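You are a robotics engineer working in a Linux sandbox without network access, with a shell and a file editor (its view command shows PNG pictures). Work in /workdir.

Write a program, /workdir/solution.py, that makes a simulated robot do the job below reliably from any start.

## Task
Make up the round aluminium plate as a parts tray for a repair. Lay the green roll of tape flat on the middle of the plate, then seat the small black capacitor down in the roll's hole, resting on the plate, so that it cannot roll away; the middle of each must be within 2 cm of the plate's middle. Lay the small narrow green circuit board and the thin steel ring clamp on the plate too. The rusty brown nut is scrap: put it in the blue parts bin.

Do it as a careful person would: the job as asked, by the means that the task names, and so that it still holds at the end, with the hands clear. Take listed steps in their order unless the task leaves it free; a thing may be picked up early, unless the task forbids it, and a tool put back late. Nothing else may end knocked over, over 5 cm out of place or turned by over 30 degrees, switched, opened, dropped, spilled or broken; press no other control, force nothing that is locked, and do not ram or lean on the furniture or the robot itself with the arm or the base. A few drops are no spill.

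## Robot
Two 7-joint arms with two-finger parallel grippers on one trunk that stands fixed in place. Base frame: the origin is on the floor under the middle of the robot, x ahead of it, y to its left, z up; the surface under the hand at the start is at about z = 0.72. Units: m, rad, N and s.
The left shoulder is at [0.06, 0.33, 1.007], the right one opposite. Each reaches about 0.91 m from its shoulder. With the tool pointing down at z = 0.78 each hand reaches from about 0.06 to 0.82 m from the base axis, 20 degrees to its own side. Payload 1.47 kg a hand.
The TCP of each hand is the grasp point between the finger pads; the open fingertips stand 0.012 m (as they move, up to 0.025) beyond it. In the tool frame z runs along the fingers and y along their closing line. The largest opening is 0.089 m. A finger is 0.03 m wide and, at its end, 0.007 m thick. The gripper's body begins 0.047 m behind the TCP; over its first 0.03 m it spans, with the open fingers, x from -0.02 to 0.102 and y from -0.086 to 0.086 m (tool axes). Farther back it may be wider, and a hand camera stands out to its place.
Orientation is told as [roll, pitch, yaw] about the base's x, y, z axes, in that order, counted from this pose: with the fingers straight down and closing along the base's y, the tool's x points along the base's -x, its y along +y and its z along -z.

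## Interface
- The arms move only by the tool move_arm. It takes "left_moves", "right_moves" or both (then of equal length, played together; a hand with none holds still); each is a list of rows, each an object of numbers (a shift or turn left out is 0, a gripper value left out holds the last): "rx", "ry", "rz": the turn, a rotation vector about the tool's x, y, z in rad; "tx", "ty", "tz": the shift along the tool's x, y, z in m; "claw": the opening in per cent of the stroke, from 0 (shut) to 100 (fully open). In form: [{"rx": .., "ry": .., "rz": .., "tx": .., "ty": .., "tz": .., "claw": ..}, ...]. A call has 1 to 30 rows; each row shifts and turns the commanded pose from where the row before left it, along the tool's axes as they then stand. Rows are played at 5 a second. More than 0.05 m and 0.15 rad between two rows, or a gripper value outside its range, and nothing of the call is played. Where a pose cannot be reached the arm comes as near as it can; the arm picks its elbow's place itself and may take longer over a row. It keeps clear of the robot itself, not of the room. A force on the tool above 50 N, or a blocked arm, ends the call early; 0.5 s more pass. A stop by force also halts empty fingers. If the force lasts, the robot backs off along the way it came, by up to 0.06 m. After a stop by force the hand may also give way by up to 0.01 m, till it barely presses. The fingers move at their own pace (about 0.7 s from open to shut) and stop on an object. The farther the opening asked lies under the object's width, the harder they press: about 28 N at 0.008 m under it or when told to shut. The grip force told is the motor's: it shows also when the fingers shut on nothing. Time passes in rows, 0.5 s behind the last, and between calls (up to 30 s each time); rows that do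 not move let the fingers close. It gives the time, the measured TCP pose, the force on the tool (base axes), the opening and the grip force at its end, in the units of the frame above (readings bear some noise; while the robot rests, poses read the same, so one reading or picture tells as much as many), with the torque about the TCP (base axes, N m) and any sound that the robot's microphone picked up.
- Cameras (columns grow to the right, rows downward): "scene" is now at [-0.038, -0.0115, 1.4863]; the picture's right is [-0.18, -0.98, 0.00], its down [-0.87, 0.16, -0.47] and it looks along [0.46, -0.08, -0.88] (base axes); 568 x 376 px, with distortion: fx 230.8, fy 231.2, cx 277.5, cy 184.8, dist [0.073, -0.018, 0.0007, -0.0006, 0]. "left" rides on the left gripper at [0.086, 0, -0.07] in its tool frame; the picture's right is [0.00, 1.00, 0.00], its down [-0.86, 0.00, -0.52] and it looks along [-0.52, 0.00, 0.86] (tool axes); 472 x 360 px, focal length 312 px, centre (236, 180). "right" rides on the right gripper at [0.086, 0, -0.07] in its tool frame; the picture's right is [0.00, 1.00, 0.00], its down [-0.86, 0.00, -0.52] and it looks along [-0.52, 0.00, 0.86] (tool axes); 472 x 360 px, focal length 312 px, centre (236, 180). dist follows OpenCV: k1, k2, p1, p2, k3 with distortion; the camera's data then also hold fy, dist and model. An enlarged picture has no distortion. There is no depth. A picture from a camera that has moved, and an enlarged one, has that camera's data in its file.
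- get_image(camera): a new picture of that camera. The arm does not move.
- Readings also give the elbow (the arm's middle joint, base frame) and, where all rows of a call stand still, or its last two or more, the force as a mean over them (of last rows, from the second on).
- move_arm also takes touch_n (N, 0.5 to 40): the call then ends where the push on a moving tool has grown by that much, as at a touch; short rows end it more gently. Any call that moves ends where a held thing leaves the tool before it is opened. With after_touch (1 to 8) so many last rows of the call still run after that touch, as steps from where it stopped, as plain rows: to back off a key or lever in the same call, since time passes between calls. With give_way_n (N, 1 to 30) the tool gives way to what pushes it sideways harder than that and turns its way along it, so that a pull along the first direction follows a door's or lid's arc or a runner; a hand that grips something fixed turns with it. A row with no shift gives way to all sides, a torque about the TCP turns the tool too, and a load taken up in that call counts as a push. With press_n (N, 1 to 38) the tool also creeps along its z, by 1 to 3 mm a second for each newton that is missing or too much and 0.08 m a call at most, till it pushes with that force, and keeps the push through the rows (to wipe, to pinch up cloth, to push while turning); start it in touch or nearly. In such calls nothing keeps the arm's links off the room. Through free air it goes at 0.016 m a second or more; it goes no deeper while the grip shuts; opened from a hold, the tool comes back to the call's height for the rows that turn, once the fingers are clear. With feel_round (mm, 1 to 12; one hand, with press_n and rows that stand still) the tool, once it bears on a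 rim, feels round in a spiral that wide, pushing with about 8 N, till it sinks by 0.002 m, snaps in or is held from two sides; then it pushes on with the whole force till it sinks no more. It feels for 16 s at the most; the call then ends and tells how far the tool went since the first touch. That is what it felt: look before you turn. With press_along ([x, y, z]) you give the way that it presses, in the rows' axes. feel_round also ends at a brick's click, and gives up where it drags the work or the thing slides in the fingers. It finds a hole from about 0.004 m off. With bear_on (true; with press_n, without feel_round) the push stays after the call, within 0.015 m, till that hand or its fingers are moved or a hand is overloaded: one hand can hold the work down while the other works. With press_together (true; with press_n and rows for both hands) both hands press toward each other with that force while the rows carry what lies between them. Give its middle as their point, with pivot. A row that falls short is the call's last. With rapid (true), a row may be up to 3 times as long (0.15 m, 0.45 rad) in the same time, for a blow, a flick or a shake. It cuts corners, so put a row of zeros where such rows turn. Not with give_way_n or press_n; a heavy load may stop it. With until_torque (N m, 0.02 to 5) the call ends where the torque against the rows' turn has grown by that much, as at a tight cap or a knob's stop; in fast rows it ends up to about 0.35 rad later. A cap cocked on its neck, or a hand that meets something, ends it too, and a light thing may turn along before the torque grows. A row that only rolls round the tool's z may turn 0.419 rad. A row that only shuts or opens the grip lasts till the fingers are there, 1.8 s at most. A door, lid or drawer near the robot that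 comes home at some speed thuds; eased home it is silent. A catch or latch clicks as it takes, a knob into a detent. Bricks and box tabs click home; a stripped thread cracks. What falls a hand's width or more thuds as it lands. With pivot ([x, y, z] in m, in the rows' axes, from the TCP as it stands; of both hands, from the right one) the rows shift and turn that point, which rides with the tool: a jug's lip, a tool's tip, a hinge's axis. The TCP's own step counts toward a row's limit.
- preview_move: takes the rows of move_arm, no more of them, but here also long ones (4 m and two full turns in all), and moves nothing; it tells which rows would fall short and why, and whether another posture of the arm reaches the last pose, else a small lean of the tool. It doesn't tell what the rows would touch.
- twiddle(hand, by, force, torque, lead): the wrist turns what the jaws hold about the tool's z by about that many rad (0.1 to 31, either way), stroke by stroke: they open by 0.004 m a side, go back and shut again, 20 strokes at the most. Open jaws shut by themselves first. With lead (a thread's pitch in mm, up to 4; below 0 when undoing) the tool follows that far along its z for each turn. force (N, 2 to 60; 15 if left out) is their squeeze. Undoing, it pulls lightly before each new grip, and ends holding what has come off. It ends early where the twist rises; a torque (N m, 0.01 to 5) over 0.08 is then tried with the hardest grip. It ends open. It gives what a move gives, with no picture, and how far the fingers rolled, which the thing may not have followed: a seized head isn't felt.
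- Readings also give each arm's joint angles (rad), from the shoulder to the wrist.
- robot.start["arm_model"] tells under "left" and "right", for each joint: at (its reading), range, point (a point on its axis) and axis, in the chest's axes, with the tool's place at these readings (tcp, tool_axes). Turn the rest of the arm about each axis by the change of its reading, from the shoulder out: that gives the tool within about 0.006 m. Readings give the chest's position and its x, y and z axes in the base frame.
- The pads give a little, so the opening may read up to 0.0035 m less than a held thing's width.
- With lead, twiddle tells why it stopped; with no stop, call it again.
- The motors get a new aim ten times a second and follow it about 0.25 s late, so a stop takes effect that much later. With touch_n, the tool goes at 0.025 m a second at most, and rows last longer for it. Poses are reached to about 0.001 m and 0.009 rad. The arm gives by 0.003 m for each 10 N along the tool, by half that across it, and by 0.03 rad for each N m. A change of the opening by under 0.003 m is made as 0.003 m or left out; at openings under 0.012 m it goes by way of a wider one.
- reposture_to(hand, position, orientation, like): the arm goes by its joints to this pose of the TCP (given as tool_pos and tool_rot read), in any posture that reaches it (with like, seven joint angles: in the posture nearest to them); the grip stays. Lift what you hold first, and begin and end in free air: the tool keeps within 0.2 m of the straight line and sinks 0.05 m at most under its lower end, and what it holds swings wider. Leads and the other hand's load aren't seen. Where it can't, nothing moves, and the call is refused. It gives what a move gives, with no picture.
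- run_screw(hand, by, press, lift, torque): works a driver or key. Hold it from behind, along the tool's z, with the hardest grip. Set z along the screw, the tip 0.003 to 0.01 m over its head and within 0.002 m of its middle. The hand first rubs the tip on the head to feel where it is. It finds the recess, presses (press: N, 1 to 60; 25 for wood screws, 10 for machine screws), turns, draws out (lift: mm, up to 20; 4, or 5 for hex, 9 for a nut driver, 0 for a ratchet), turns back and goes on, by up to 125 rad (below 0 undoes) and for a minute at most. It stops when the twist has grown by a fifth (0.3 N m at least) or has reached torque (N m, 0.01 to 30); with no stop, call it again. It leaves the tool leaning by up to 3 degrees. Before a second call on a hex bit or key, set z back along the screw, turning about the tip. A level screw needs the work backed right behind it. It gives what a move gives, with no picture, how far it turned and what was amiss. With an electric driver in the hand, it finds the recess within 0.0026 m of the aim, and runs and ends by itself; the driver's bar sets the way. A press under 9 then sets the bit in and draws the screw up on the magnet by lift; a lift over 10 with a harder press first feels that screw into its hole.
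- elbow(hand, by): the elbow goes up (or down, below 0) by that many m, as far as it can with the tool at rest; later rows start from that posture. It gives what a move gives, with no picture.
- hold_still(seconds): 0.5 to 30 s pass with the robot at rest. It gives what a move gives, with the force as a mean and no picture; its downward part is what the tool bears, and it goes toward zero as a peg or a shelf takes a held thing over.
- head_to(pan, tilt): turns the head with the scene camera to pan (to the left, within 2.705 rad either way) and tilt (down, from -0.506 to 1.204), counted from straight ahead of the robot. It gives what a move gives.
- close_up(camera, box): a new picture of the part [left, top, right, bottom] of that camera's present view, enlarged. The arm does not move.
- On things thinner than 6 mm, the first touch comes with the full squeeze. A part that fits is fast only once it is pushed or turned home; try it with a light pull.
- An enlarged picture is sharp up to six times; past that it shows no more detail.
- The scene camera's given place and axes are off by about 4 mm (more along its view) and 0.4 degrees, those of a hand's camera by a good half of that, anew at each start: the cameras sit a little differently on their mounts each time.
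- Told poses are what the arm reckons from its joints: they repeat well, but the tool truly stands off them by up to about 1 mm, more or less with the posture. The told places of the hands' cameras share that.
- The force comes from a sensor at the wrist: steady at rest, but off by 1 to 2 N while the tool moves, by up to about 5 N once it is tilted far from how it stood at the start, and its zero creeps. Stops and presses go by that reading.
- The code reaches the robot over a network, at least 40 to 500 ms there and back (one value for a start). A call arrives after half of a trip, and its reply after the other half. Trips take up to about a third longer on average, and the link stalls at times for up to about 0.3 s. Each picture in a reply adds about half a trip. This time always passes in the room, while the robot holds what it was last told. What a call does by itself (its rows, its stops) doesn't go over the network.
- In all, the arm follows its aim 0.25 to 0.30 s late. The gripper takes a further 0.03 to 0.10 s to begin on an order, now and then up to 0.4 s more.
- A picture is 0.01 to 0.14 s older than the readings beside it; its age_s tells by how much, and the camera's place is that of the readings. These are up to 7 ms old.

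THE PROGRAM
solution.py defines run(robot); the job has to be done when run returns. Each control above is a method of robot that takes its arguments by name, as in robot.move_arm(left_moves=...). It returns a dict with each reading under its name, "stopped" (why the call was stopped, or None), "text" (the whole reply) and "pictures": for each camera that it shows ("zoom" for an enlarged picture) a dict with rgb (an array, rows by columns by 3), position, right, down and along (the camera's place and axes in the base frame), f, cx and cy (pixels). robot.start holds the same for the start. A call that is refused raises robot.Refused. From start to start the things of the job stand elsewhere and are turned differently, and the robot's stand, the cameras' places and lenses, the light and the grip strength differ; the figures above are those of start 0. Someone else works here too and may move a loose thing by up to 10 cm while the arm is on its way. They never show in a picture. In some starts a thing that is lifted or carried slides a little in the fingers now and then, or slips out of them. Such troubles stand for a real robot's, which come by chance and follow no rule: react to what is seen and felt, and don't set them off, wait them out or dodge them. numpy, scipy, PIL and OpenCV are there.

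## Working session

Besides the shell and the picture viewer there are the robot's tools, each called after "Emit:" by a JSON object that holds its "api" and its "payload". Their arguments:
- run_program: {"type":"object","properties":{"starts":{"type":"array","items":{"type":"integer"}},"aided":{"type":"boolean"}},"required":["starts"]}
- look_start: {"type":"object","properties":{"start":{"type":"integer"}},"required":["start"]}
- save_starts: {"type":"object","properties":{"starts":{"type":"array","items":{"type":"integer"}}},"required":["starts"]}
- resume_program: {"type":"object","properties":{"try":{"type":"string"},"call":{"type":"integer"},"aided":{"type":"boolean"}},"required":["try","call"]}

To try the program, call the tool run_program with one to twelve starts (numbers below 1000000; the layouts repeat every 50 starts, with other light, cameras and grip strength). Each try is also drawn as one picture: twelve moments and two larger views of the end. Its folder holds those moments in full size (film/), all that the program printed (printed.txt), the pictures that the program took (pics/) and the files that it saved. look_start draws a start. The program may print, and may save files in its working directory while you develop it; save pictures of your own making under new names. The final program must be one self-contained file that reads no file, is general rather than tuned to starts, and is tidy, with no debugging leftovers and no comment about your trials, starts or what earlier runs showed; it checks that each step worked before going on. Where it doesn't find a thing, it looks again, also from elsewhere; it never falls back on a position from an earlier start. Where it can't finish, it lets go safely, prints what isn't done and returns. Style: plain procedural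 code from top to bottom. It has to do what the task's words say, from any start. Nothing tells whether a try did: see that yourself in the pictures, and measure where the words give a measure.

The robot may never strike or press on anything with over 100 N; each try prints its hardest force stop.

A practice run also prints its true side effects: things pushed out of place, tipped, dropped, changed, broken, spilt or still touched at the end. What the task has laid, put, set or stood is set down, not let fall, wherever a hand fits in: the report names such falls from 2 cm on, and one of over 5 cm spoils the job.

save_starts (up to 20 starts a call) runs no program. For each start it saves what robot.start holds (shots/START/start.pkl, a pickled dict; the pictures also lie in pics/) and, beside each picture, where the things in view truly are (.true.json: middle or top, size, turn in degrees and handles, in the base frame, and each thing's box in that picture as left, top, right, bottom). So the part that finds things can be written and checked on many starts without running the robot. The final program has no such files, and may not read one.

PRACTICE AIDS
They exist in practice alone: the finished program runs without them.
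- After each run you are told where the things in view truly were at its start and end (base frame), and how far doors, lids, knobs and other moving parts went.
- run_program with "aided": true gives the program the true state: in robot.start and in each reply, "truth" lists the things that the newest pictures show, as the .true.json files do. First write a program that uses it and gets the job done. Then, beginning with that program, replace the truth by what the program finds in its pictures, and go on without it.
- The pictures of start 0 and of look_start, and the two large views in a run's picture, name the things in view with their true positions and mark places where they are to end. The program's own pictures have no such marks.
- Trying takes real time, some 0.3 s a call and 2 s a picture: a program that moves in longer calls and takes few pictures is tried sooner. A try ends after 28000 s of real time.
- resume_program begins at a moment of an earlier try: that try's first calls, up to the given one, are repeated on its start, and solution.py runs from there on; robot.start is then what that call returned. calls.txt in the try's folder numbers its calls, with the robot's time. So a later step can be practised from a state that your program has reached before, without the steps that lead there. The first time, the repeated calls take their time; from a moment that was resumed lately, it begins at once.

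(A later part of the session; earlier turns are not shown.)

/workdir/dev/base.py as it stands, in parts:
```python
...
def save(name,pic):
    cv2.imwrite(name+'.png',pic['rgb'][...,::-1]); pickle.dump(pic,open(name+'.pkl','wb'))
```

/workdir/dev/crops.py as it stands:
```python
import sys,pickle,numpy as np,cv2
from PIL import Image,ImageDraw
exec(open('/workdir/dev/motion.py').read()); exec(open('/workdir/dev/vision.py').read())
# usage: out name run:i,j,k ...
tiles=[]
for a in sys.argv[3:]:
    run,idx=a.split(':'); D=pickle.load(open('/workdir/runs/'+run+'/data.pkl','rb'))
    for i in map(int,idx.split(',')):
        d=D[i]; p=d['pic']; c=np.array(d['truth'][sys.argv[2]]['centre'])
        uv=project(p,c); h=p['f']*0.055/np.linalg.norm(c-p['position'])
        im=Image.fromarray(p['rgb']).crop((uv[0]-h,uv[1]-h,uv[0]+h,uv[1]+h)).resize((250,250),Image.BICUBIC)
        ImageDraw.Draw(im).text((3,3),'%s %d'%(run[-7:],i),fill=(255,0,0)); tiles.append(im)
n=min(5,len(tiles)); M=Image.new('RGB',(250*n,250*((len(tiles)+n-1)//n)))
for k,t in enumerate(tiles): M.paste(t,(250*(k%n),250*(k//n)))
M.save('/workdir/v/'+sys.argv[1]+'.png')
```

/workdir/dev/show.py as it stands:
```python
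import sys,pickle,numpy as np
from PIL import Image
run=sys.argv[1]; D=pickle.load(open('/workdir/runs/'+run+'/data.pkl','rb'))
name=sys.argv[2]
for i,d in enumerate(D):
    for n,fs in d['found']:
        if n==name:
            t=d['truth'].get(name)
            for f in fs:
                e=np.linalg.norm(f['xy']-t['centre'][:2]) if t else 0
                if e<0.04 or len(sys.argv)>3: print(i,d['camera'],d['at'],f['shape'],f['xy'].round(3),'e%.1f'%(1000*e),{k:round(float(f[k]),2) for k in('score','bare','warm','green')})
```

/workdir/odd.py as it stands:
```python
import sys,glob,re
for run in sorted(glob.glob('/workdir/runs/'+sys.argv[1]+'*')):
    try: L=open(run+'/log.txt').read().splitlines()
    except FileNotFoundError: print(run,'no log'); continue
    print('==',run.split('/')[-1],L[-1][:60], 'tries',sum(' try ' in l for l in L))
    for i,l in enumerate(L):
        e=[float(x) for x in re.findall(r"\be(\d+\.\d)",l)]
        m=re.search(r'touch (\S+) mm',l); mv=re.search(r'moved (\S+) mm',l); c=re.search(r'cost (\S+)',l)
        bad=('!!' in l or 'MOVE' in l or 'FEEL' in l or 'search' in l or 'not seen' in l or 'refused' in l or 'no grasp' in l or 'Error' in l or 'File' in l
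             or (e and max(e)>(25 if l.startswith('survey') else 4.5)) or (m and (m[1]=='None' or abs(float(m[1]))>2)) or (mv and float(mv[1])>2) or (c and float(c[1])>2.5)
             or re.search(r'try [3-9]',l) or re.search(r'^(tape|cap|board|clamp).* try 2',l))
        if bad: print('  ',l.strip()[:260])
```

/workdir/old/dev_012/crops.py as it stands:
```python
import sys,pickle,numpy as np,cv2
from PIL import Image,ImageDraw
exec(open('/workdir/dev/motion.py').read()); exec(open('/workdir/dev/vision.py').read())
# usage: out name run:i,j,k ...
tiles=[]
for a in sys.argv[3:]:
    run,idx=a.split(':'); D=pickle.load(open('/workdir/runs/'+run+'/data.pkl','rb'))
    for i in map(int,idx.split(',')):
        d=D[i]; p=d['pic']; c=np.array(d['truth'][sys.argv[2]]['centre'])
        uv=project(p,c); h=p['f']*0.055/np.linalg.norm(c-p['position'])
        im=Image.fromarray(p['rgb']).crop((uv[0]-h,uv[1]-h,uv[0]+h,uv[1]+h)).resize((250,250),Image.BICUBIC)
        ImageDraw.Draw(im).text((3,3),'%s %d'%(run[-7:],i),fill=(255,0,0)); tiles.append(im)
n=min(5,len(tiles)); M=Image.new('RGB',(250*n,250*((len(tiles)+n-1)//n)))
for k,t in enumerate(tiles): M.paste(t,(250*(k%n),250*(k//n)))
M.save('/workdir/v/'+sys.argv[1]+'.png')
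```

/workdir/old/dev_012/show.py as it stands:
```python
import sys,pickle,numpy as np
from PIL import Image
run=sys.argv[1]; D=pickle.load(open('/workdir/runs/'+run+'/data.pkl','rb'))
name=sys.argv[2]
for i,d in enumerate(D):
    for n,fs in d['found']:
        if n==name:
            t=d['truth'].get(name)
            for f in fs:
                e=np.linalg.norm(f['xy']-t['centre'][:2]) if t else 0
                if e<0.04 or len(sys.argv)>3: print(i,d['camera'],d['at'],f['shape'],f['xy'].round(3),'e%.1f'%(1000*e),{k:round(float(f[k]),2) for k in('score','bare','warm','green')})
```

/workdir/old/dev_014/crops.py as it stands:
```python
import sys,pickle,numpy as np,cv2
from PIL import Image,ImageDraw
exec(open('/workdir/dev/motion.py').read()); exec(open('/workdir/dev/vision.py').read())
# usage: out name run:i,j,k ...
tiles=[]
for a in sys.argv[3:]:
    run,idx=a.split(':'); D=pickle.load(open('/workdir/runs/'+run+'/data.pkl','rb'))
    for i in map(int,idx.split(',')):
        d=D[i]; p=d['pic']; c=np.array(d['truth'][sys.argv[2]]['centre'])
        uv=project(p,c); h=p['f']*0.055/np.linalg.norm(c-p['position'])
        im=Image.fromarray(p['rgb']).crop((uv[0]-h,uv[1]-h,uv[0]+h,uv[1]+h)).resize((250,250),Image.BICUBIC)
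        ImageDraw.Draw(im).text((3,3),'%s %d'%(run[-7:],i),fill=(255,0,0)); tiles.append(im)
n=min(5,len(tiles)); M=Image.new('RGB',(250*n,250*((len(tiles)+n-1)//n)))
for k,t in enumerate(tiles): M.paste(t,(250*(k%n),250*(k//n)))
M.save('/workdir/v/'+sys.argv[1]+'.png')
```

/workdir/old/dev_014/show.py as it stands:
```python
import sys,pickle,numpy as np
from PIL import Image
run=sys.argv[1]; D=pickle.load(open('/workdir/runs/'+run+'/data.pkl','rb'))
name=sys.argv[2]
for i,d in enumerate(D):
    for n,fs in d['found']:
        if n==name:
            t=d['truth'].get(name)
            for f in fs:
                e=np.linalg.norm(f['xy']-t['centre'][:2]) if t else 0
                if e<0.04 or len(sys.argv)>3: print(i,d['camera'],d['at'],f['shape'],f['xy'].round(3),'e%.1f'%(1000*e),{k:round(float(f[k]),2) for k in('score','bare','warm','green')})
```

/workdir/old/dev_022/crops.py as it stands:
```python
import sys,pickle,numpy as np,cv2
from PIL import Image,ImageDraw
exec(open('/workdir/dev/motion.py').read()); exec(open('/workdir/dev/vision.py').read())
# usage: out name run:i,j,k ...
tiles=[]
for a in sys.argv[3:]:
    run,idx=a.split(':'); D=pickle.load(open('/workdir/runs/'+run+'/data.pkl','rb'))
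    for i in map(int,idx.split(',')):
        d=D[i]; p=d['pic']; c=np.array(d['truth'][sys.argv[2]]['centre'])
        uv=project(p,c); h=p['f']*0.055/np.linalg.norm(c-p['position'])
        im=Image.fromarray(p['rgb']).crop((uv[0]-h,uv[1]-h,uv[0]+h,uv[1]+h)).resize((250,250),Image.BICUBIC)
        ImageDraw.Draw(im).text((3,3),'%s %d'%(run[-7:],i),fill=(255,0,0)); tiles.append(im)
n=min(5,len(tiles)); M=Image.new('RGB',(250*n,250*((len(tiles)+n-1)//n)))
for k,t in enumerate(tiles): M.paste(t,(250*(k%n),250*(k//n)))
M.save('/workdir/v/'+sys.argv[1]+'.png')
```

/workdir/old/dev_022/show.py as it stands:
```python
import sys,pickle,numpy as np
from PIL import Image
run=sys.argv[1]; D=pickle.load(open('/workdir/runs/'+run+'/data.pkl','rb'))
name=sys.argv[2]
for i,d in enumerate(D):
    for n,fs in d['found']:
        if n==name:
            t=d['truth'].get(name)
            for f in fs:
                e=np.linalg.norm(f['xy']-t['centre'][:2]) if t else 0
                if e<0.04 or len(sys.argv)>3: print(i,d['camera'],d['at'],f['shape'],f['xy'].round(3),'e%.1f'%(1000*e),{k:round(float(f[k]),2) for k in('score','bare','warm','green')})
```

Emit:
{"api": "run_program", "payload": {"starts": [1,2,4,5,9,11,13,16,17,19,26,33], "aided": true}}

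```text
start 1: the program ran to its end; ended at 307 s after 208 calls; force stops 0; side effects: none; picture: runs/023_start1/film.png
truly, at the start (base frame, m): insulating tape middle [0.274, 0.247, 0.729], turned -19.0 degrees; aluminium plate middle [0.41, -0.02, 0.729], turned -90.0 degrees; small black capacitor middle [0.513, 0.211, 0.728], turned 66.0 degrees; green circuit board middle [0.617, 0.024, 0.723], turned -151.0 degrees; steel neck clamp middle [0.587, 0.173, 0.722], turned -22.0 degrees; rusty nut middle [0.419, 0.381, 0.726], turned 27.0 degrees; salvage bin middle [0.388, -0.331, 0.782], turned -106.0 degrees
truly, at the end (base frame, m): insulating tape middle [0.41, -0.023, 0.731], turned -32.0 degrees; aluminium plate middle [0.41, -0.02, 0.729], turned -90.0 degrees; small black capacitor middle [0.408, -0.023, 0.73], turned 64.0 degrees; green circuit board middle [0.376, 0.043, 0.725], turned -150.0 degrees; steel neck clamp middle [0.499, 0.023, 0.727], turned -18.0 degrees; rusty nut middle [0.425, -0.341, 0.73], turned -16.0 degrees; salvage bin middle [0.388, -0.331, 0.783], turned -106.0 degrees
truly, parts that move: pliers handle turns from 0 (shut) to 32 (open) degrees: 0.1 at the start, 0.1 to 0.1 on the way, 0.1 at the end

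start 2: the program ran to its end; ended at 308 s after 184 calls; force stops 0; side effects: green circuit board was let fall 2 cm into its place; picture: runs/023_start2/film.png
truly, at the start (base frame, m): insulating tape middle [0.377, 0.203, 0.729], turned 107.0 degrees; aluminium plate middle [0.452, -0.009, 0.729], turned 0.0 degrees; small black capacitor middle [0.491, 0.344, 0.728], turned -32.0 degrees; green circuit board middle [0.723, 0.096, 0.723], turned 71.0 degrees; steel neck clamp middle [0.704, 0.187, 0.722], turned -145.0 degrees; rusty nut middle [0.446, 0.203, 0.726], turned -141.0 degrees; salvage bin middle [0.326, -0.349, 0.782], turned 55.0 degrees
truly, at the end (base frame, m): insulating tape middle [0.449, -0.008, 0.731], turned 106.0 degrees; aluminium plate middle [0.452, -0.009, 0.729], turned 0.0 degrees; small black capacitor middle [0.448, -0.008, 0.73], turned -22.0 degrees; green circuit board middle [0.532, -0.009, 0.725], turned 92.0 degrees; steel neck clamp middle [0.523, 0.081, 0.73], turned -163.0 degrees; rusty nut middle [0.298, -0.332, 0.73], turned 86.0 degrees; salvage bin middle [0.326, -0.349, 0.783], turned 55.0 degrees
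truly, parts that move: pliers handle turns from 0 (shut) to 32 (open) degrees: 0.1 at the start, 0.1 to 0.1 on the way, 0.1 at the end

start 4: the program ran to its end; ended at 317 s after 202 calls; force stops 0; side effects: none; picture: runs/023_start4/film.png
truly, at the start (base frame, m): insulating tape middle [0.262, 0.374, 0.729], turned -121.0 degrees; aluminium plate middle [0.411, -0.002, 0.729], turned 2.0 degrees; small black capacitor middle [0.498, 0.19, 0.728], turned 134.0 degrees; green circuit board middle [0.684, -0.008, 0.723], turned -18.0 degrees; steel neck clamp middle [0.423, 0.262, 0.722], turned -111.0 degrees; rusty nut middle [0.6, 0.105, 0.726], turned -163.0 degrees; salvage bin middle [0.318, -0.39, 0.782], turned 159.0 degrees
truly, at the end (base frame, m): insulating tape middle [0.408, -0.003, 0.731], turned -121.0 degrees; aluminium plate middle [0.411, -0.002, 0.729], turned 2.0 degrees; small black capacitor middle [0.408, -0.003, 0.73], turned 133.0 degrees; green circuit board middle [0.431, 0.064, 0.725], turned -17.0 degrees; steel neck clamp middle [0.365, 0.047, 0.724], turned -116.0 degrees; rusty nut middle [0.304, -0.421, 0.73], turned 7.0 degrees; salvage bin middle [0.318, -0.39, 0.783], turned 159.0 degrees
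truly, parts that move: pliers handle turns from 0 (shut) to 32 (open) degrees: 0.1 at the start, 0.1 to 0.1 on the way, 0.1 at the end

start 5: the program ran to its end; ended at 433 s after 228 calls; force stops 0; side effects: green circuit board was let fall 3 cm into its place; picture: runs/023_start5/film.png
truly, at the start (base frame, m): insulating tape middle [0.313, 0.293, 0.729], turned 29.0 degrees; aluminium plate middle [0.336, -0.078, 0.729], turned -6.0 degrees; small black capacitor middle [0.418, 0.331, 0.728], turned 160.0 degrees; green circuit board middle [0.687, 0.091, 0.723], turned -32.0 degrees; steel neck clamp middle [0.402, 0.181, 0.722], turned -29.0 degrees; rusty nut middle [0.426, 0.127, 0.726], turned 110.0 degrees; salvage bin middle [0.527, -0.396, 0.782], turned 6.0 degrees; television front frame middle [0.717, 0.449, 0.884], turned -71.0 degrees; purple toothbrush middle [0.727, 0.225, 0.728], turned 24.0 degrees
truly, at the end (base frame, m): insulating tape middle [0.335, -0.081, 0.731], turned 32.0 degrees; aluminium plate middle [0.335, -0.083, 0.729], turned -6.0 degrees; small black capacitor middle [0.334, -0.082, 0.73], turned 128.0 degrees; green circuit board middle [0.39, -0.022, 0.725], turned -44.0 degrees; steel neck clamp middle [0.399, 0.004, 0.729], turned -30.0 degrees; rusty nut middle [0.53, -0.432, 0.73], turned 36.0 degrees; salvage bin middle [0.527, -0.396, 0.783], turned 6.0 degrees
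truly, parts that move: pliers handle turns from 0 (shut) to 32 (open) degrees: 0.1 at the start, 0.1 to 0.1 on the way, 0.1 at the end

start 9: the program ran to its end; ended at 400 s after 240 calls; force stops 0; side effects: green circuit board was let fall 3 cm into its place; picture: runs/023_start9/film.png
truly, at the start (base frame, m): insulating tape middle [0.498, 0.194, 0.729], turned 88.0 degrees; aluminium plate middle [0.378, -0.009, 0.729], turned -177.0 degrees; small black capacitor middle [0.527, 0.286, 0.728], turned 170.0 degrees; green circuit board middle [0.487, 0.303, 0.723], turned 83.0 degrees; steel neck clamp middle [0.732, 0.135, 0.722], turned -5.0 degrees; rusty nut middle [0.273, 0.388, 0.726], turned -84.0 degrees; salvage bin middle [0.475, -0.325, 0.782], turned 98.0 degrees
truly, at the end (base frame, m): insulating tape middle [0.377, -0.007, 0.731], turned 97.0 degrees; aluminium plate middle [0.378, -0.008, 0.729], turned -177.0 degrees; small black capacitor middle [0.376, -0.007, 0.73], turned 80.0 degrees; green circuit board middle [0.318, 0.023, 0.725], turned 84.0 degrees; steel neck clamp middle [0.443, -0.009, 0.724], turned 0.0 degrees; rusty nut middle [0.439, -0.33, 0.73], turned 127.0 degrees; salvage bin middle [0.475, -0.325, 0.783], turned 98.0 degrees
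truly, parts that move: pliers handle turns from 0 (shut) to 32 (open) degrees: 0.1 at the start, 0.1 to 0.1 on the way, 0.1 at the end

start 11: the program ran to its end; ended at 488 s after 301 calls; force stops 0; side effects: green circuit board was let fall 3 cm into its place; picture: runs/023_start11/film.png
truly, at the start (base frame, m): insulating tape middle [0.438, 0.379, 0.729], turned 49.0 degrees; aluminium plate middle [0.432, 0.03, 0.729], turned -91.0 degrees; small black capacitor middle [0.298, 0.374, 0.728], turned 151.0 degrees; green circuit board middle [0.791, 0.037, 0.723], turned -6.0 degrees; steel neck clamp middle [0.653, 0.24, 0.722], turned 131.0 degrees; rusty nut middle [0.539, 0.326, 0.726], turned 159.0 degrees; salvage bin middle [0.466, -0.233, 0.782], turned -87.0 degrees; television front frame middle [0.717, 0.549, 0.884], turned -71.0 degrees; purple toothbrush middle [0.727, 0.325, 0.728], turned 24.0 degrees
truly, at the end (base frame, m): insulating tape middle [0.433, 0.03, 0.731], turned 51.0 degrees; aluminium plate middle [0.432, 0.03, 0.729], turned -91.0 degrees; small black capacitor middle [0.432, 0.03, 0.73], turned 151.0 degrees; green circuit board middle [0.491, -0.016, 0.727], turned -18.0 degrees; steel neck clamp middle [0.518, 0.157, 0.733], turned 144.0 degrees; rusty nut middle [0.506, -0.225, 0.73], turned -154.0 degrees; salvage bin middle [0.466, -0.233, 0.783], turned -87.0 degrees
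truly, parts that move: television volume down key slides from 0 (shut) to 2 (open) mm: -0 at the start, -0 to -0 on the way, -0 at the end; pliers handle turns from 0 (shut) to 32 (open) degrees: 0.1 at the start, 0.1 to 0.1 on the way, 0.1 at the end; television channel up key slides from 0 (shut) to 2 (open) mm: -0 at the start, -0 to -0 on the way, -0 at the end; television channel down key slides from 0 (shut) to 2 (open) mm: -0 at the start, -0 to -0 on the way, -0 at the end; television volume up key slides from 0 (shut) to 2 (open) mm: -0 at the start, -0 to -0 on the way, -0 at the end
Not done: the ring clamp is not on the plate

start 13: the program ran to its end; ended at 449 s after 241 calls; force stops 0; side effects: steel neck clamp was let fall 3 cm into its place; picture: runs/023_start13/film.png
truly, at the start (base frame, m): insulating tape middle [0.31, 0.391, 0.729], turned -102.0 degrees; aluminium plate middle [0.396, -0.032, 0.729], turned 4.0 degrees; small black capacitor middle [0.308, 0.23, 0.728], turned -13.0 degrees; green circuit board middle [0.673, 0.034, 0.723], turned 153.0 degrees; steel neck clamp middle [0.421, 0.249, 0.722], turned -112.0 degrees; rusty nut middle [0.586, 0.143, 0.726], turned -118.0 degrees; salvage bin middle [0.321, -0.335, 0.782], turned -167.0 degrees
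truly, at the end (base frame, m): insulating tape middle [0.395, -0.038, 0.731], turned -108.0 degrees; aluminium plate middle [0.396, -0.032, 0.729], turned 3.0 degrees; small black capacitor middle [0.4, -0.039, 0.73], turned -17.0 degrees; green circuit board middle [0.458, 0.001, 0.725], turned 117.0 degrees; steel neck clamp middle [0.377, 0.074, 0.729], turned -112.0 degrees; rusty nut middle [0.329, -0.37, 0.73], turned 104.0 degrees; salvage bin middle [0.321, -0.335, 0.783], turned -167.0 degrees
truly, parts that move: pliers handle turns from 0 (shut) to 32 (open) degrees: 0.1 at the start, 0.1 to 0.1 on the way, 0.1 at the end

start 16: the program ran to its end; ended at 487 s after 259 calls; force stops 0; side effects: steel neck clamp was let fall 3 cm into its place; picture: runs/023_start16/film.png
truly, at the start (base frame, m): insulating tape middle [0.312, 0.34, 0.729], turned 130.0 degrees; aluminium plate middle [0.396, -0.011, 0.729], turned -3.0 degrees; small black capacitor middle [0.645, 0.123, 0.728], turned -10.0 degrees; green circuit board middle [0.791, 0.026, 0.723], turned 110.0 degrees; steel neck clamp middle [0.466, 0.235, 0.722], turned -37.0 degrees; rusty nut middle [0.456, 0.431, 0.726], turned -119.0 degrees; salvage bin middle [0.418, -0.334, 0.782], turned 22.0 degrees
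truly, at the end (base frame, m): insulating tape middle [0.398, -0.013, 0.731], turned 127.0 degrees; aluminium plate middle [0.396, -0.01, 0.729], turned -3.0 degrees; small black capacitor middle [0.397, -0.011, 0.73], turned 153.0 degrees; green circuit board middle [0.452, 0.031, 0.725], turned 127.0 degrees; steel neck clamp middle [0.373, 0.063, 0.724], turned -33.0 degrees; rusty nut middle [0.431, -0.367, 0.73], turned 112.0 degrees; salvage bin middle [0.418, -0.334, 0.783], turned 22.0 degrees
truly, parts that move: pliers handle turns from 0 (shut) to 32 (open) degrees: 0.1 at the start, 0.1 to 0.1 on the way, 0.1 at the end

start 17: the program ran to its end; ended at 358 s after 230 calls; force stops 0; side effects: green circuit board was let fall 3 cm into its place; steel neck clamp was let fall 2 cm into its place; picture: runs/023_start17/film.png
truly, at the start (base frame, m): insulating tape middle [0.372, 0.367, 0.729], turned 128.0 degrees; aluminium plate middle [0.438, -0.004, 0.729], turned 86.0 degrees; small black capacitor middle [0.441, 0.435, 0.728], turned 113.0 degrees; green circuit board middle [0.679, 0.108, 0.723], turned -175.0 degrees; steel neck clamp middle [0.334, 0.193, 0.722], turned -9.0 degrees; rusty nut middle [0.586, 0.198, 0.726], turned 157.0 degrees; salvage bin middle [0.388, -0.345, 0.782], turned -64.0 degrees
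truly, at the end (base frame, m): insulating tape middle [0.435, -0.003, 0.731], turned 126.0 degrees; aluminium plate middle [0.438, -0.003, 0.729], turned 86.0 degrees; small black capacitor middle [0.435, -0.003, 0.73], turned -70.0 degrees; green circuit board middle [0.483, 0.063, 0.725], turned 149.0 degrees; steel neck clamp middle [0.364, 0.073, 0.729], turned 4.0 degrees; rusty nut middle [0.358, -0.36, 0.73], turned -94.0 degrees; salvage bin middle [0.388, -0.345, 0.783], turned -64.0 degrees
truly, parts that move: pliers handle turns from 0 (shut) to 32 (open) degrees: 0.1 at the start, 0.1 to 0.1 on the way, 0.1 at the end

start 19: the program ran to its end; ended at 363 s after 216 calls; force stops 0; side effects: green circuit board was let fall 3 cm into its place; steel neck clamp was let fall 2 cm into its place; picture: runs/023_start19/film.png
truly, at the start (base frame, m): insulating tape middle [0.575, 0.23, 0.729], turned 17.0 degrees; aluminium plate middle [0.51, -0.02, 0.729], turned -90.0 degrees; small black capacitor middle [0.335, 0.355, 0.728], turned -112.0 degrees; green circuit board middle [0.82, 0.052, 0.723], turned -158.0 degrees; steel neck clamp middle [0.652, 0.19, 0.722], turned 5.0 degrees; rusty nut middle [0.499, 0.339, 0.726], turned 11.0 degrees; salvage bin middle [0.526, -0.33, 0.782], turned -35.0 degrees
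truly, at the end (base frame, m): insulating tape middle [0.511, -0.02, 0.731], turned 5.0 degrees; aluminium plate middle [0.51, -0.02, 0.729], turned -90.0 degrees; small black capacitor middle [0.513, -0.019, 0.73], turned -129.0 degrees; green circuit board middle [0.529, 0.047, 0.725], turned -158.0 degrees; steel neck clamp middle [0.596, 0.051, 0.729], turned 3.0 degrees; rusty nut middle [0.502, -0.359, 0.73], turned -125.0 degrees; salvage bin middle [0.526, -0.33, 0.783], turned -35.0 degrees
truly, parts that move: pliers handle turns from 0 (shut) to 32 (open) degrees: 0.1 at the start, 0.1 to 0.1 on the way, 0.1 at the end

start 26: the program ran to its end; ended at 659 s after 326 calls; force stops 0; side effects: small black capacitor was let fall 3 cm into its place; picture: runs/023_start26/film.png
truly, at the start (base frame, m): insulating tape middle [0.391, 0.284, 0.729], turned -102.0 degrees; aluminium plate middle [0.41, 0.03, 0.729], turned -90.0 degrees; small black capacitor middle [0.427, 0.439, 0.728], turned -50.0 degrees; green circuit board middle [0.75, 0.07, 0.723], turned 51.0 degrees; steel neck clamp middle [0.51, 0.304, 0.722], turned 81.0 degrees; rusty nut middle [0.424, 0.503, 0.726], turned -2.0 degrees; salvage bin middle [0.418, -0.279, 0.782], turned -154.0 degrees
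truly, at the end (base frame, m): insulating tape middle [0.408, 0.026, 0.731], turned -104.0 degrees; aluminium plate middle [0.41, 0.03, 0.729], turned -90.0 degrees; small black capacitor middle [0.39, 0.098, 0.733], turned -63.0 degrees; green circuit board middle [0.487, -0.006, 0.728], turned 36.0 degrees; steel neck clamp middle [0.442, 0.087, 0.724], turned 86.0 degrees; rusty nut middle [0.433, -0.312, 0.73], turned -64.0 degrees; salvage bin middle [0.418, -0.279, 0.783], turned -154.0 degrees
truly, parts that move: pliers handle turns from 0 (shut) to 32 (open) degrees: 0.1 at the start, 0.1 to 0.1 on the way, 0.1 at the end
Not done: the capacitor is not in the tape's hole

start 33: the program ran to its end; ended at 490 s after 334 calls; force stops 0; side effects: small black capacitor was let fall 3 cm into its place; green circuit board was let fall 3 cm into its place; picture: runs/023_start33/film.png
truly, at the start (base frame, m): insulating tape middle [0.546, 0.311, 0.729], turned -102.0 degrees; aluminium plate middle [0.46, 0.03, 0.729], turned -90.0 degrees; small black capacitor middle [0.472, 0.454, 0.728], turned 12.0 degrees; green circuit board middle [0.808, 0.056, 0.723], turned -98.0 degrees; steel neck clamp middle [0.748, 0.197, 0.722], turned -51.0 degrees; rusty nut middle [0.497, 0.214, 0.726], turned 162.0 degrees; salvage bin middle [0.517, -0.304, 0.782], turned -162.0 degrees
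truly, at the end (base frame, m): insulating tape middle [0.461, 0.028, 0.731], turned -101.0 degrees; aluminium plate middle [0.46, 0.03, 0.729], turned -90.0 degrees; small black capacitor middle [0.509, 0.17, 0.728], turned 172.0 degrees; green circuit board middle [0.497, -0.033, 0.725], turned -164.0 degrees; steel neck clamp middle [0.48, 0.089, 0.724], turned -54.0 degrees; rusty nut middle [0.526, -0.336, 0.73], turned 49.0 degrees; salvage bin middle [0.517, -0.304, 0.783], turned -162.0 degrees
truly, parts that move: pliers handle turns from 0 (shut) to 32 (open) degrees: 0.1 at the start, 0.1 to 0.1 on the way, 0.1 at the end; television power key slides from 0 (shut) to 2 (open) mm: -0 at the start, -0 to -0 on the way, -0 at the end; television channel up key slides from 0 (shut) to 2 (open) mm: -0 at the start, -0 to -0 on the way, -0 at the end; television channel down key slides from 0 (shut) to 2 (open) mm: -0 at the start, -0 to -0 on the way, -0 at the end; television volume up key slides from 0 (shut) to 2 (open) mm: -0 at the start, -0 to -0 on the way, -0 at the end; television volume down key slides from 0 (shut) to 2 (open) mm: -0 at the start, -0 to -0 on the way, -0 at the end; television menu key slides from 0 (shut) to 2 (open) mm: -0 at the start, -0 to -0 on the way, -0 at the end
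Not done: the capacitor is not in the tape's hole
```

```bash
cd /workdir && python3 odd.py 023_ | grep -v "LOST.*None$\|again\|try 2 \|nut try 3" | cut -c1-170
```

```text
== 023_start1 END ['board', 'capacitor', 'clamp', 'nut', 'tape'] t=307 {'l tries 10
   lower board touch 4.0 mm 0.0199
== 023_start11 END ['board', 'capacitor', 'nut', 'tape'] t=488 {'left': (0. tries 14
   MOVE left [0.397 0.123 0.785] 1.05 0.0 got [0.3467 0.2471 0.7843] 1.05 0.002 stopped in row 8 (left hand): the held thing left the tool; the commanded pose is now the 
   hover board 0.99 e1.6 ('left', 'yaw 2.78 lean 0.40 cost 3.14 open 0.039 w 0.020')
   search clamp
   clamp try 3 t=276
   search clamp
   clamp try 7 t=310
   search clamp
   MOVE left [0.539 0.326 0.78 ] 0.66 0.01 got [0.539  0.3256 0.7795] 0.66 0.002 stopped in row 5 (left hand): the held thing left the tool; the commanded pose is now the
   !! pick failed 0.01 stopped in row 5 (left hand): the held thing left the tool; the commanded pose is now the measured one
   !! LOST nut [0.539  0.3256 0.7795] stopped in row 5 (left hand): the held thing left the tool; the commanded pose is now the measured one
   MOVE right [0.416 0.224 0.781] -1.24 0.01 got [0.4161 0.2243 0.7814] -1.24 0.007 stopped in row 5 (right hand): the held thing left the tool; the commanded pose is now
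   !! pick failed 0.0036 stopped in row 5 (right hand): the held thing left the tool; the commanded pose is now the measured one
   !! LOST nut [0.4161 0.2243 0.7814] stopped in row 5 (right hand): the held thing left the tool; the commanded pose is now the measured one
   nut try 4 t=408
   nut try 5 t=441
   FEEL stopped in row 23 (right hand): the held thing left the tool; the commanded pose is now the measured one
   lower nut touch 60.6 mm 0.012
   !! LOST nut [ 0.4333 -0.2344  0.8113] stopped in row 23 (right hand): the held thing left the tool; the commanded pose is now the measured one
== 023_start13 END ['board', 'capacitor', 'clamp', 'nut', 'tape'] t=449 {'l tries 12
   hover tape 0.56 e5.6 ('left', 'yaw 1.57 lean 0.00 cost 0.21 open 0.082 w 0.062')
   !! pick failed 0.0337 stopped in row 5 (left hand): the force on the tool changed by as much as was asked; the commanded pose now lies on the row's line, as far along 
   board try 3 t=221
   hover board 1.00 e0.8 ('left', 'yaw 2.04 lean 0.00 cost 2.66 open 0.034 w 0.020')
   !! pull clear board r 0.167 -> 0.220
   !! pick failed 0.0 None
   board try 4 t=249
   lower nut touch 2.5 mm 0.0211
== 023_start16 END ['board', 'capacitor', 'clamp', 'nut', 'tape'] t=486 {'l tries 14
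   !! pick failed 0.0356 stopped in row 5 (left hand): the force on the tool changed by as much as was asked; the commanded pose now lies on the row's line, as far along 
   capacitor try 3 t=162
   !! pull clear capacitor r 0.040 -> 0.075
   !! pick failed 0.0 None
   capacitor try 4 t=187
   !! pick failed 0.034 stopped in row 5 (left hand): the force on the tool changed by as much as was asked; the commanded pose now lies on the row's line, as far along a
   board try 3 t=271
   !! pull clear board r 0.170 -> 0.220
   !! pick failed 0.0 None
   board try 4 t=301
== 023_start17 END ['board', 'capacitor', 'clamp', 'nut', 'tape'] t=358 {'l tries 12
   MOVE left [0.357 0.075 0.778] -0.14 -0.0 got [0.358  0.0751 0.7783] -0.14 0.0 stopped in row 5 (left hand): the held thing left the tool; the commanded pose is now the
   !! pick failed 0.0122 None
   nut try 4 t=259
   !! pull clear nut r 0.102 -> 0.075
   !! pick failed 0.0 None
   nut try 5 t=276
   MOVE right [ 0.334 -0.032  0.898] -2.68 -0.0 got [ 0.3335 -0.0328  0.8506] -2.69 0.0 stopped in row 3 (right hand): the held thing left the tool; the commanded pose is
   !! LOST nut [ 0.3335 -0.0328  0.8506] stopped in row 3 (right hand): the held thing left the tool; the commanded pose is now the measured one
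   nut try 6 t=298
   lower nut touch 2.3 mm 0.0209
== 023_start19 END ['board', 'capacitor', 'clamp', 'nut', 'tape'] t=363 {'l tries 10
   hover tape 0.50 e5.7 ('left', 'yaw 1.18 lean 0.00 cost 0.15 open 0.082 w 0.062')
   tape try 3 t=98
== 023_start2 END ['board', 'capacitor', 'clamp', 'nut', 'tape'] t=308 {'l tries 8
   search capacitor
== 023_start26 END ['board', 'clamp', 'nut', 'tape'] t=658 {'left': (0.61,  tries 16
   capacitor try 3 t=187
   capacitor try 4 t=232
   capacitor try 5 t=278
   capacitor try 6 t=322
   capacitor try 7 t=367
   lower nut touch 2.6 mm 0.0208
   MOVE right [0.408 0.227 0.78 ] -0.02 0.0 got [0.4072 0.2265 0.7787] -0.02 0.002 stopped in row 5 (right hand): the held thing left the tool; the commanded pose is now 
   !! pick failed 0.012 stopped in row 5 (right hand): the held thing left the tool; the commanded pose is now the measured one
   !! LOST nut [0.4072 0.2265 0.7787] stopped in row 5 (right hand): the held thing left the tool; the commanded pose is now the measured one
   nut try 4 t=606
   lower nut touch 8.5 mm 0.0208
== 023_start33 END ['board', 'clamp', 'nut', 'tape'] t=490 {'left': (0.73,  tries 10
   search capacitor
   search capacitor
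   search capacitor
   search capacitor
   capacitor try 3 t=219
   search capacitor
   capacitor try 7 t=254
   search capacitor
   search capacitor
   search capacitor
   hover board 1.00 e1.9 ('left', 'yaw 3.67 lean 0.75 cost 4.23 open 0.063 w 0.020')
== 023_start4 END ['board', 'capacitor', 'clamp', 'nut', 'tape'] t=317 {'l tries 9
   lower board touch 5.3 mm 0.02
   lower nut touch 3.5 mm 0.0212
== 023_start5 END ['board', 'capacitor', 'clamp', 'nut', 'tape'] t=433 {'l tries 11
   tape try 3 t=106
   search capacitor
   hover capacitor 0.51 e6.1 ('left', 'yaw -0.69 lean 0.00 cost 1.12 open 0.036 w 0.022')
   hover capacitor 0.52 e6.0 ('left', 'yaw -0.71 lean 0.00 cost 1.17 open 0.036 w 0.022')
   !! pick failed 0.0355 stopped in row 4 (left hand): the force on the tool changed by as much as was asked; the commanded pose now lies on the row's line, as far along 
   capacitor try 3 t=213
   hover capacitor 0.52 e5.7 ('left', 'yaw -0.71 lean 0.00 cost 1.23 open 0.036 w 0.022')
   hover capacitor 0.52 e1.6 ('left', 'yaw -0.79 lean 0.00 cost 2.64 open 0.030 w 0.016')
   !! pull clear capacitor r 0.048 -> 0.075
   !! pick failed 0.0 None
   capacitor try 4 t=248
== 023_start9 END ['board', 'capacitor', 'clamp', 'nut', 'tape'] t=400 {'l tries 12
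   search capacitor
   !! pick failed 0.013 None
   nut try 4 t=331
   !! pull clear nut r 0.101 -> 0.075
   !! pick failed 0.0 None
   nut try 5 t=348
```

```bash
cd /workdir; grep -n "dropped cap" -A16 runs/023_start26/log.txt | cut -c1-170; python3 dev/show.py 023_start26 capacitor | sed -n 1,30p; echo; grep -n "dropped cap" -A22 runs/023_start33/log.txt | cut -c1-170;  python3 dev/show.py 023_start33 capacitor | sed -n 1,24p; echo; python3 dev/show.py 023_start11 clamp | head -20
```

```text
34:  ## dropped capacitor [0.40766727 0.06167032]
35-  !! LOST capacitor [0.4071 0.0628 0.7853] None
36-    (truth: capacitor moved [0.427, 0.439, 0.728] -> [0.39, 0.098, 0.733] tilt 90)
37-  measure plate e3.4
38-    hole black 0.00
39-  plate e3.4 {'tape': (0.98, 0.004, 'e2.1')} ['tape']
40-capacitor try 2 t=142
41-    hover capacitor 0.78 e2.1 ('left', 'yaw 2.59 lean 0.00 cost 0.61 open 0.036 w 0.022')
42-    hover capacitor 0.79 e2.3 ('left', 'yaw 1.05 lean 0.00 cost 0.43 open 0.036 w 0.022')
43-    hover capacitor 0.77 e2.5 ('left', 'yaw 2.57 lean 0.00 cost 0.59 open 0.036 w 0.022')
44-    hover capacitor 0.79 e1.9 ('left', 'yaw 1.09 lean 0.00 cost 0.43 open 0.036 w 0.022')
45-    hover capacitor 0.77 e2.7 ('left', 'yaw 2.57 lean 0.00 cost 0.58 open 0.036 w 0.022')
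46-    hover capacitor 0.77 e1.9 ('left', 'yaw 1.09 lean 0.00 cost 0.44 open 0.036 w 0.022')
47-    hover capacitor 0.76 e2.1 ('left', 'yaw 2.59 lean 0.00 cost 0.60 open 0.036 w 0.022')
48-    hover capacitor 0.79 e1.6 ('left', 'yaw 1.05 lean 0.00 cost 0.45 open 0.036 w 0.022')
49-  measure plate e3.0
50-    hole black 0.00
5 scene 1 capacitor [0.431 0.451] e12.6 {'score': 0.71, 'bare': 1.0, 'warm': -0.04, 'green': 0.0}
6 scene 1 capacitor [0.431 0.451] e12.4 {'score': 0.72, 'bare': 1.0, 'warm': -0.04, 'green': 0.0}
21 left 28 capacitor [0.425 0.437] e2.9 {'score': 0.68, 'bare': 1.0, 'warm': -0.02, 'green': 0.0}
25 left 40 capacitor [0.388 0.097] e2.1 {'score': 0.78, 'bare': 1.0, 'warm': -0.03, 'green': 0.0}
26 left 41 capacitor [0.392 0.097] e2.3 {'score': 0.79, 'bare': 1.0, 'warm': -0.04, 'green': 0.0}
27 left 42 capacitor [0.388 0.096] e2.5 {'score': 0.77, 'bare': 1.0, 'warm': -0.03, 'green': 0.0}
28 left 43 capacitor [0.392 0.097] e1.9 {'score': 0.79, 'bare': 1.0, 'warm': -0.03, 'green': 0.0}
29 left 44 capacitor [0.388 0.096] e2.7 {'score': 0.77, 'bare': 1.0, 'warm': -0.03, 'green': 0.0}
30 left 45 capacitor [0.392 0.097] e1.9 {'score': 0.77, 'bare': 1.0, 'warm': -0.04, 'green': 0.0}
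31 left 46 capacitor [0.389 0.096] e2.1 {'score': 0.76, 'bare': 1.0, 'warm': -0.03, 'green': 0.0}
32 left 47 capacitor [0.392 0.097] e1.6 {'score': 0.79, 'bare': 1.0, 'warm': -0.04, 'green': 0.0}
35 left 52 capacitor [0.388 0.096] e2.3 {'score': 0.79, 'bare': 1.0, 'warm': -0.03, 'green': 0.0}
35 left 52 capacitor [0.389 0.096] e2.3 {'score': 0.78, 'bare': 1.0, 'warm': -0.03, 'green': 0.0}
36 left 53 capacitor [0.391 0.097] e1.6 {'score': 0.77, 'bare': 1.0, 'warm': -0.04, 'green': 0.0}
37 left 54 capacitor [0.388 0.097] e2.0 {'score': 0.78, 'bare': 1.0, 'warm': -0.03, 'green': 0.0}
38 left 55 capacitor [0.391 0.097] e1.3 {'score': 0.76, 'bare': 1.0, 'warm': -0.03, 'green': 0.0}
39 left 56 capacitor [0.388 0.097] e2.4 {'score': 0.77, 'bare': 1.0, 'warm': -0.03, 'green': 0.0}
40 left 57 capacitor [0.391 0.097] e1.7 {'score': 0.71, 'bare': 1.0, 'warm': -0.03, 'green': 0.0}
41 left 58 capacitor [0.388 0.097] e2.4 {'score': 0.78, 'bare': 1.0, 'warm': -0.03, 'green': 0.0}
42 left 59 capacitor [0.391 0.097] e1.6 {'score': 0.7, 'bare': 1.0, 'warm': -0.03, 'green': 0.0}
45 left 64 capacitor [0.388 0.096] e2.6 {'score': 0.78, 'bare': 1.0, 'warm': -0.02, 'green': 0.0}
46 left 65 capacitor [0.391 0.097] e1.6 {'score': 0.68, 'bare': 1.0, 'warm': -0.03, 'green': 0.0}
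47 left 66 capacitor [0.388 0.096] e2.5 {'score': 0.78, 'bare': 1.0, 'warm': -0.03, 'green': 0.0}
48 left 67 capacitor [0.391 0.096] e2.0 {'score': 0.65, 'bare': 1.0, 'warm': -0.03, 'green': 0.0}
49 left 68 capacitor [0.388 0.097] e2.3 {'score': 0.78, 'bare': 1.0, 'warm': -0.03, 'green': 0.0}
50 left 69 capacitor [0.391 0.096] e2.1 {'score': 0.62, 'bare': 1.0, 'warm': -0.02, 'green': 0.0}
51 left 70 capacitor [0.388 0.097] e2.7 {'score': 0.79, 'bare': 1.0, 'warm': -0.03, 'green': 0.0}
52 left 71 capacitor [0.39  0.096] e1.7 {'score': 0.59, 'bare': 1.0, 'warm': -0.03, 'green': 0.0}
55 left 76 capacitor [0.387 0.097] e2.9 {'score': 0.78, 'bare': 1.0, 'warm': -0.02, 'green': 0.0}
56 left 77 capacitor [0.39  0.096] e2.1 {'score': 0.57, 'bare': 1.0, 'warm': -0.02, 'green': 0.0}

36:  ## dropped capacitor [0.4647027  0.17988571]
37-  !! LOST capacitor [0.4647 0.179  0.7861] None
38-    (truth: capacitor moved [0.472, 0.454, 0.728] -> [0.509, 0.17, 0.728] tilt 66)
39-  measure plate e3.1
40-    hole black 0.00
41-  plate e3.1 {'tape': (1.0, 0.002, 'e2.4')} ['tape']
42-capacitor try 2 t=114
43-  search capacitor
44-survey {}
45-  search capacitor
46-survey {}
47-  search capacitor
48-survey {}
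49-  search capacitor
50-survey {}
51-  measure plate e2.4
52-    hole black 0.00
53-  plate e2.4 {'tape': (0.99, 0.002, 'e1.6')} ['tape']
54-capacitor try 3 t=219
55-  search capacitor
56-survey {}
57-capacitor try 7 t=254
58-  search capacitor
5 scene 3 capacitor [0.487 0.452] e15.1 {'score': 0.41, 'bare': 1.0, 'warm': 0.0, 'green': 0.0}
6 scene 3 capacitor [0.487 0.453] e15.0 {'score': 0.71, 'bare': 1.0, 'warm': -0.01, 'green': 0.0}
21 left 30 capacitor [0.473 0.453] e1.5 {'score': 0.78, 'bare': 1.0, 'warm': -0.01, 'green': 0.0}
25 left 42 capacitor [0.509 0.169] e1.4 {'score': 0.36, 'bare': 1.0, 'warm': -0.01, 'green': 0.0}
26 left 43 capacitor [0.508 0.168] e2.7 {'score': 0.37, 'bare': 1.0, 'warm': -0.0, 'green': 0.0}
28 scene 43 capacitor [0.51  0.208] e38.3 {'score': 0.54, 'bare': 1.0, 'warm': 0.15, 'green': 0.0}
30 scene 43 capacitor [0.51 0.21] e39.8 {'score': 0.56, 'bare': 1.0, 'warm': 0.24, 'green': 0.0}
31 scene 43 capacitor [0.512 0.21 ] e39.9 {'score': 0.55, 'bare': 1.0, 'warm': 0.24, 'green': 0.0}
32 scene 43 capacitor [0.507 0.208] e38.5 {'score': 0.57, 'bare': 0.87, 'warm': 0.23, 'green': 0.0}
36 left 44 capacitor [0.484 0.178] e26.3 {'score': 0.3, 'bare': 0.9, 'warm': -0.02, 'green': 0.0}
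37 left 44 capacitor [0.509 0.173] e2.7 {'score': 0.43, 'bare': 0.86, 'warm': -0.02, 'green': 0.0}
38 left 44 capacitor [0.509 0.168] e1.7 {'score': 0.37, 'bare': 1.0, 'warm': -0.01, 'green': 0.0}
39 left 45 capacitor [0.511 0.177] e6.8 {'score': 0.4, 'bare': 1.0, 'warm': -0.03, 'green': 0.0}
41 scene 45 capacitor [0.51  0.208] e38.4 {'score': 0.54, 'bare': 1.0, 'warm': 0.15, 'green': 0.0}
43 scene 45 capacitor [0.51 0.21] e39.8 {'score': 0.56, 'bare': 1.0, 'warm': 0.23, 'green': 0.0}
44 scene 45 capacitor [0.512 0.21 ] e39.9 {'score': 0.55, 'bare': 1.0, 'warm': 0.25, 'green': 0.0}
45 scene 45 capacitor [0.507 0.208] e38.5 {'score': 0.58, 'bare': 0.85, 'warm': 0.22, 'green': 0.0}
46 scene 45 capacitor [0.51 0.21] e39.5 {'score': 0.58, 'bare': 1.0, 'warm': 0.25, 'green': 0.0}
49 left 46 capacitor [0.488 0.177] e22.7 {'score': 0.29, 'bare': 0.91, 'warm': -0.02, 'green': 0.0}
50 left 46 capacitor [0.509 0.173] e2.6 {'score': 0.43, 'bare': 0.87, 'warm': -0.02, 'green': 0.0}
51 left 46 capacitor [0.509 0.168] e1.9 {'score': 0.37, 'bare': 1.0, 'warm': -0.01, 'green': 0.0}
52 left 47 capacitor [0.508 0.167] e3.1 {'score': 0.4, 'bare': 1.0, 'warm': 0.0, 'green': 0.0}
54 scene 47 capacitor [0.51  0.209] e38.5 {'score': 0.54, 'bare': 1.0, 'warm': 0.16, 'green': 0.0}
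56 scene 47 capacitor [0.51 0.21] e39.8 {'score': 0.55, 'bare': 1.0, 'warm': 0.23, 'green': 0.0}

1 scene 3 clamp [0.649 0.244] e5.5 {'score': 0.15, 'bare': 1.0, 'warm': 0.08, 'green': 0.0}
3 scene 3 clamp [0.649 0.244] e5.6 {'score': 0.52, 'bare': 1.0, 'warm': 0.16, 'green': 0.0}
4 scene 3 clamp [0.649 0.244] e5.9 {'score': 0.52, 'bare': 1.0, 'warm': 0.18, 'green': 0.0}
6 scene 3 clamp [0.649 0.244] e5.7 {'score': 0.59, 'bare': 1.0, 'warm': 0.17, 'green': 0.0}
6 scene 3 clamp [0.675 0.24 ] e21.6 {'score': 0.09, 'bare': 0.95, 'warm': 0.01, 'green': 0.0}
6 scene 3 clamp [0.657 0.219] e21.2 {'score': 0.1, 'bare': 0.96, 'warm': -0.01, 'green': 0.0}
7 scene 3 clamp [0.649 0.244] e5.9 {'score': 0.62, 'bare': 1.0, 'warm': 0.18, 'green': 0.0}
38 left 71 clamp [0.652 0.242] e2.8 {'score': 0.78, 'bare': 1.0, 'warm': 0.19, 'green': 0.0}
38 left 71 clamp [0.655 0.216] e23.7 {'score': 0.13, 'bare': 0.96, 'warm': 0.01, 'green': 0.0}
38 left 71 clamp [0.677 0.236] e24.3 {'score': 0.12, 'bare': 0.95, 'warm': 0.01, 'green': 0.0}
41 left 80 clamp [0.529 0.168] e15.1 {'score': 0.17, 'bare': 0.97, 'warm': -0.0, 'green': 0.0}
42 left 83 clamp [0.518 0.169] e11.7 {'score': 0.22, 'bare': 0.93, 'warm': 0.0, 'green': 0.0}
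42 left 83 clamp [0.51 0.15] e10.3 {'score': 0.21, 'bare': 0.94, 'warm': -0.01, 'green': 0.0}
43 left 84 clamp [0.514 0.156] e3.8 {'score': 0.25, 'bare': 0.98, 'warm': 0.07, 'green': 0.0}
47 scene 84 clamp [0.53  0.165] e14.6 {'score': 0.15, 'bare': 0.98, 'warm': 0.0, 'green': 0.0}
48 scene 84 clamp [0.531 0.165] e15.0 {'score': 0.15, 'bare': 1.0, 'warm': -0.0, 'green': 0.0}
50 scene 84 clamp [0.528 0.167] e14.0 {'score': 0.11, 'bare': 1.0, 'warm': -0.01, 'green': 0.0}
50 scene 84 clamp [0.516 0.164] e7.1 {'score': 0.11, 'bare': 1.0, 'warm': -0.01, 'green': 0.0}
55 left 85 clamp [0.535 0.163] e17.8 {'score': 0.13, 'bare': 0.98, 'warm': 0.0, 'green': 0.0}
56 left 85 clamp [0.506 0.159] e12.5 {'score': 0.19, 'bare': 0.95, 'warm': 0.0, 'green': 0.0}
```

```bash
cd /workdir && python3 dev/crops.py f1 capacitor 023_start26:23,24,25,26,27 023_start33:25,26,37,38,39 && python3 dev/crops.py f2 clamp 023_start11:41,42,43,55,56 && python3 -c "
from PIL import Image
a=Image.open('/workdir/v/f1.png'); b=Image.open('/workdir/v/f2.png'); M=Image.new('RGB',(1250,750)); M.paste(a,(0,0)); M.paste(b,(0,500)); M.save('/workdir/v/f.png')"
```

```text
(no output)
```

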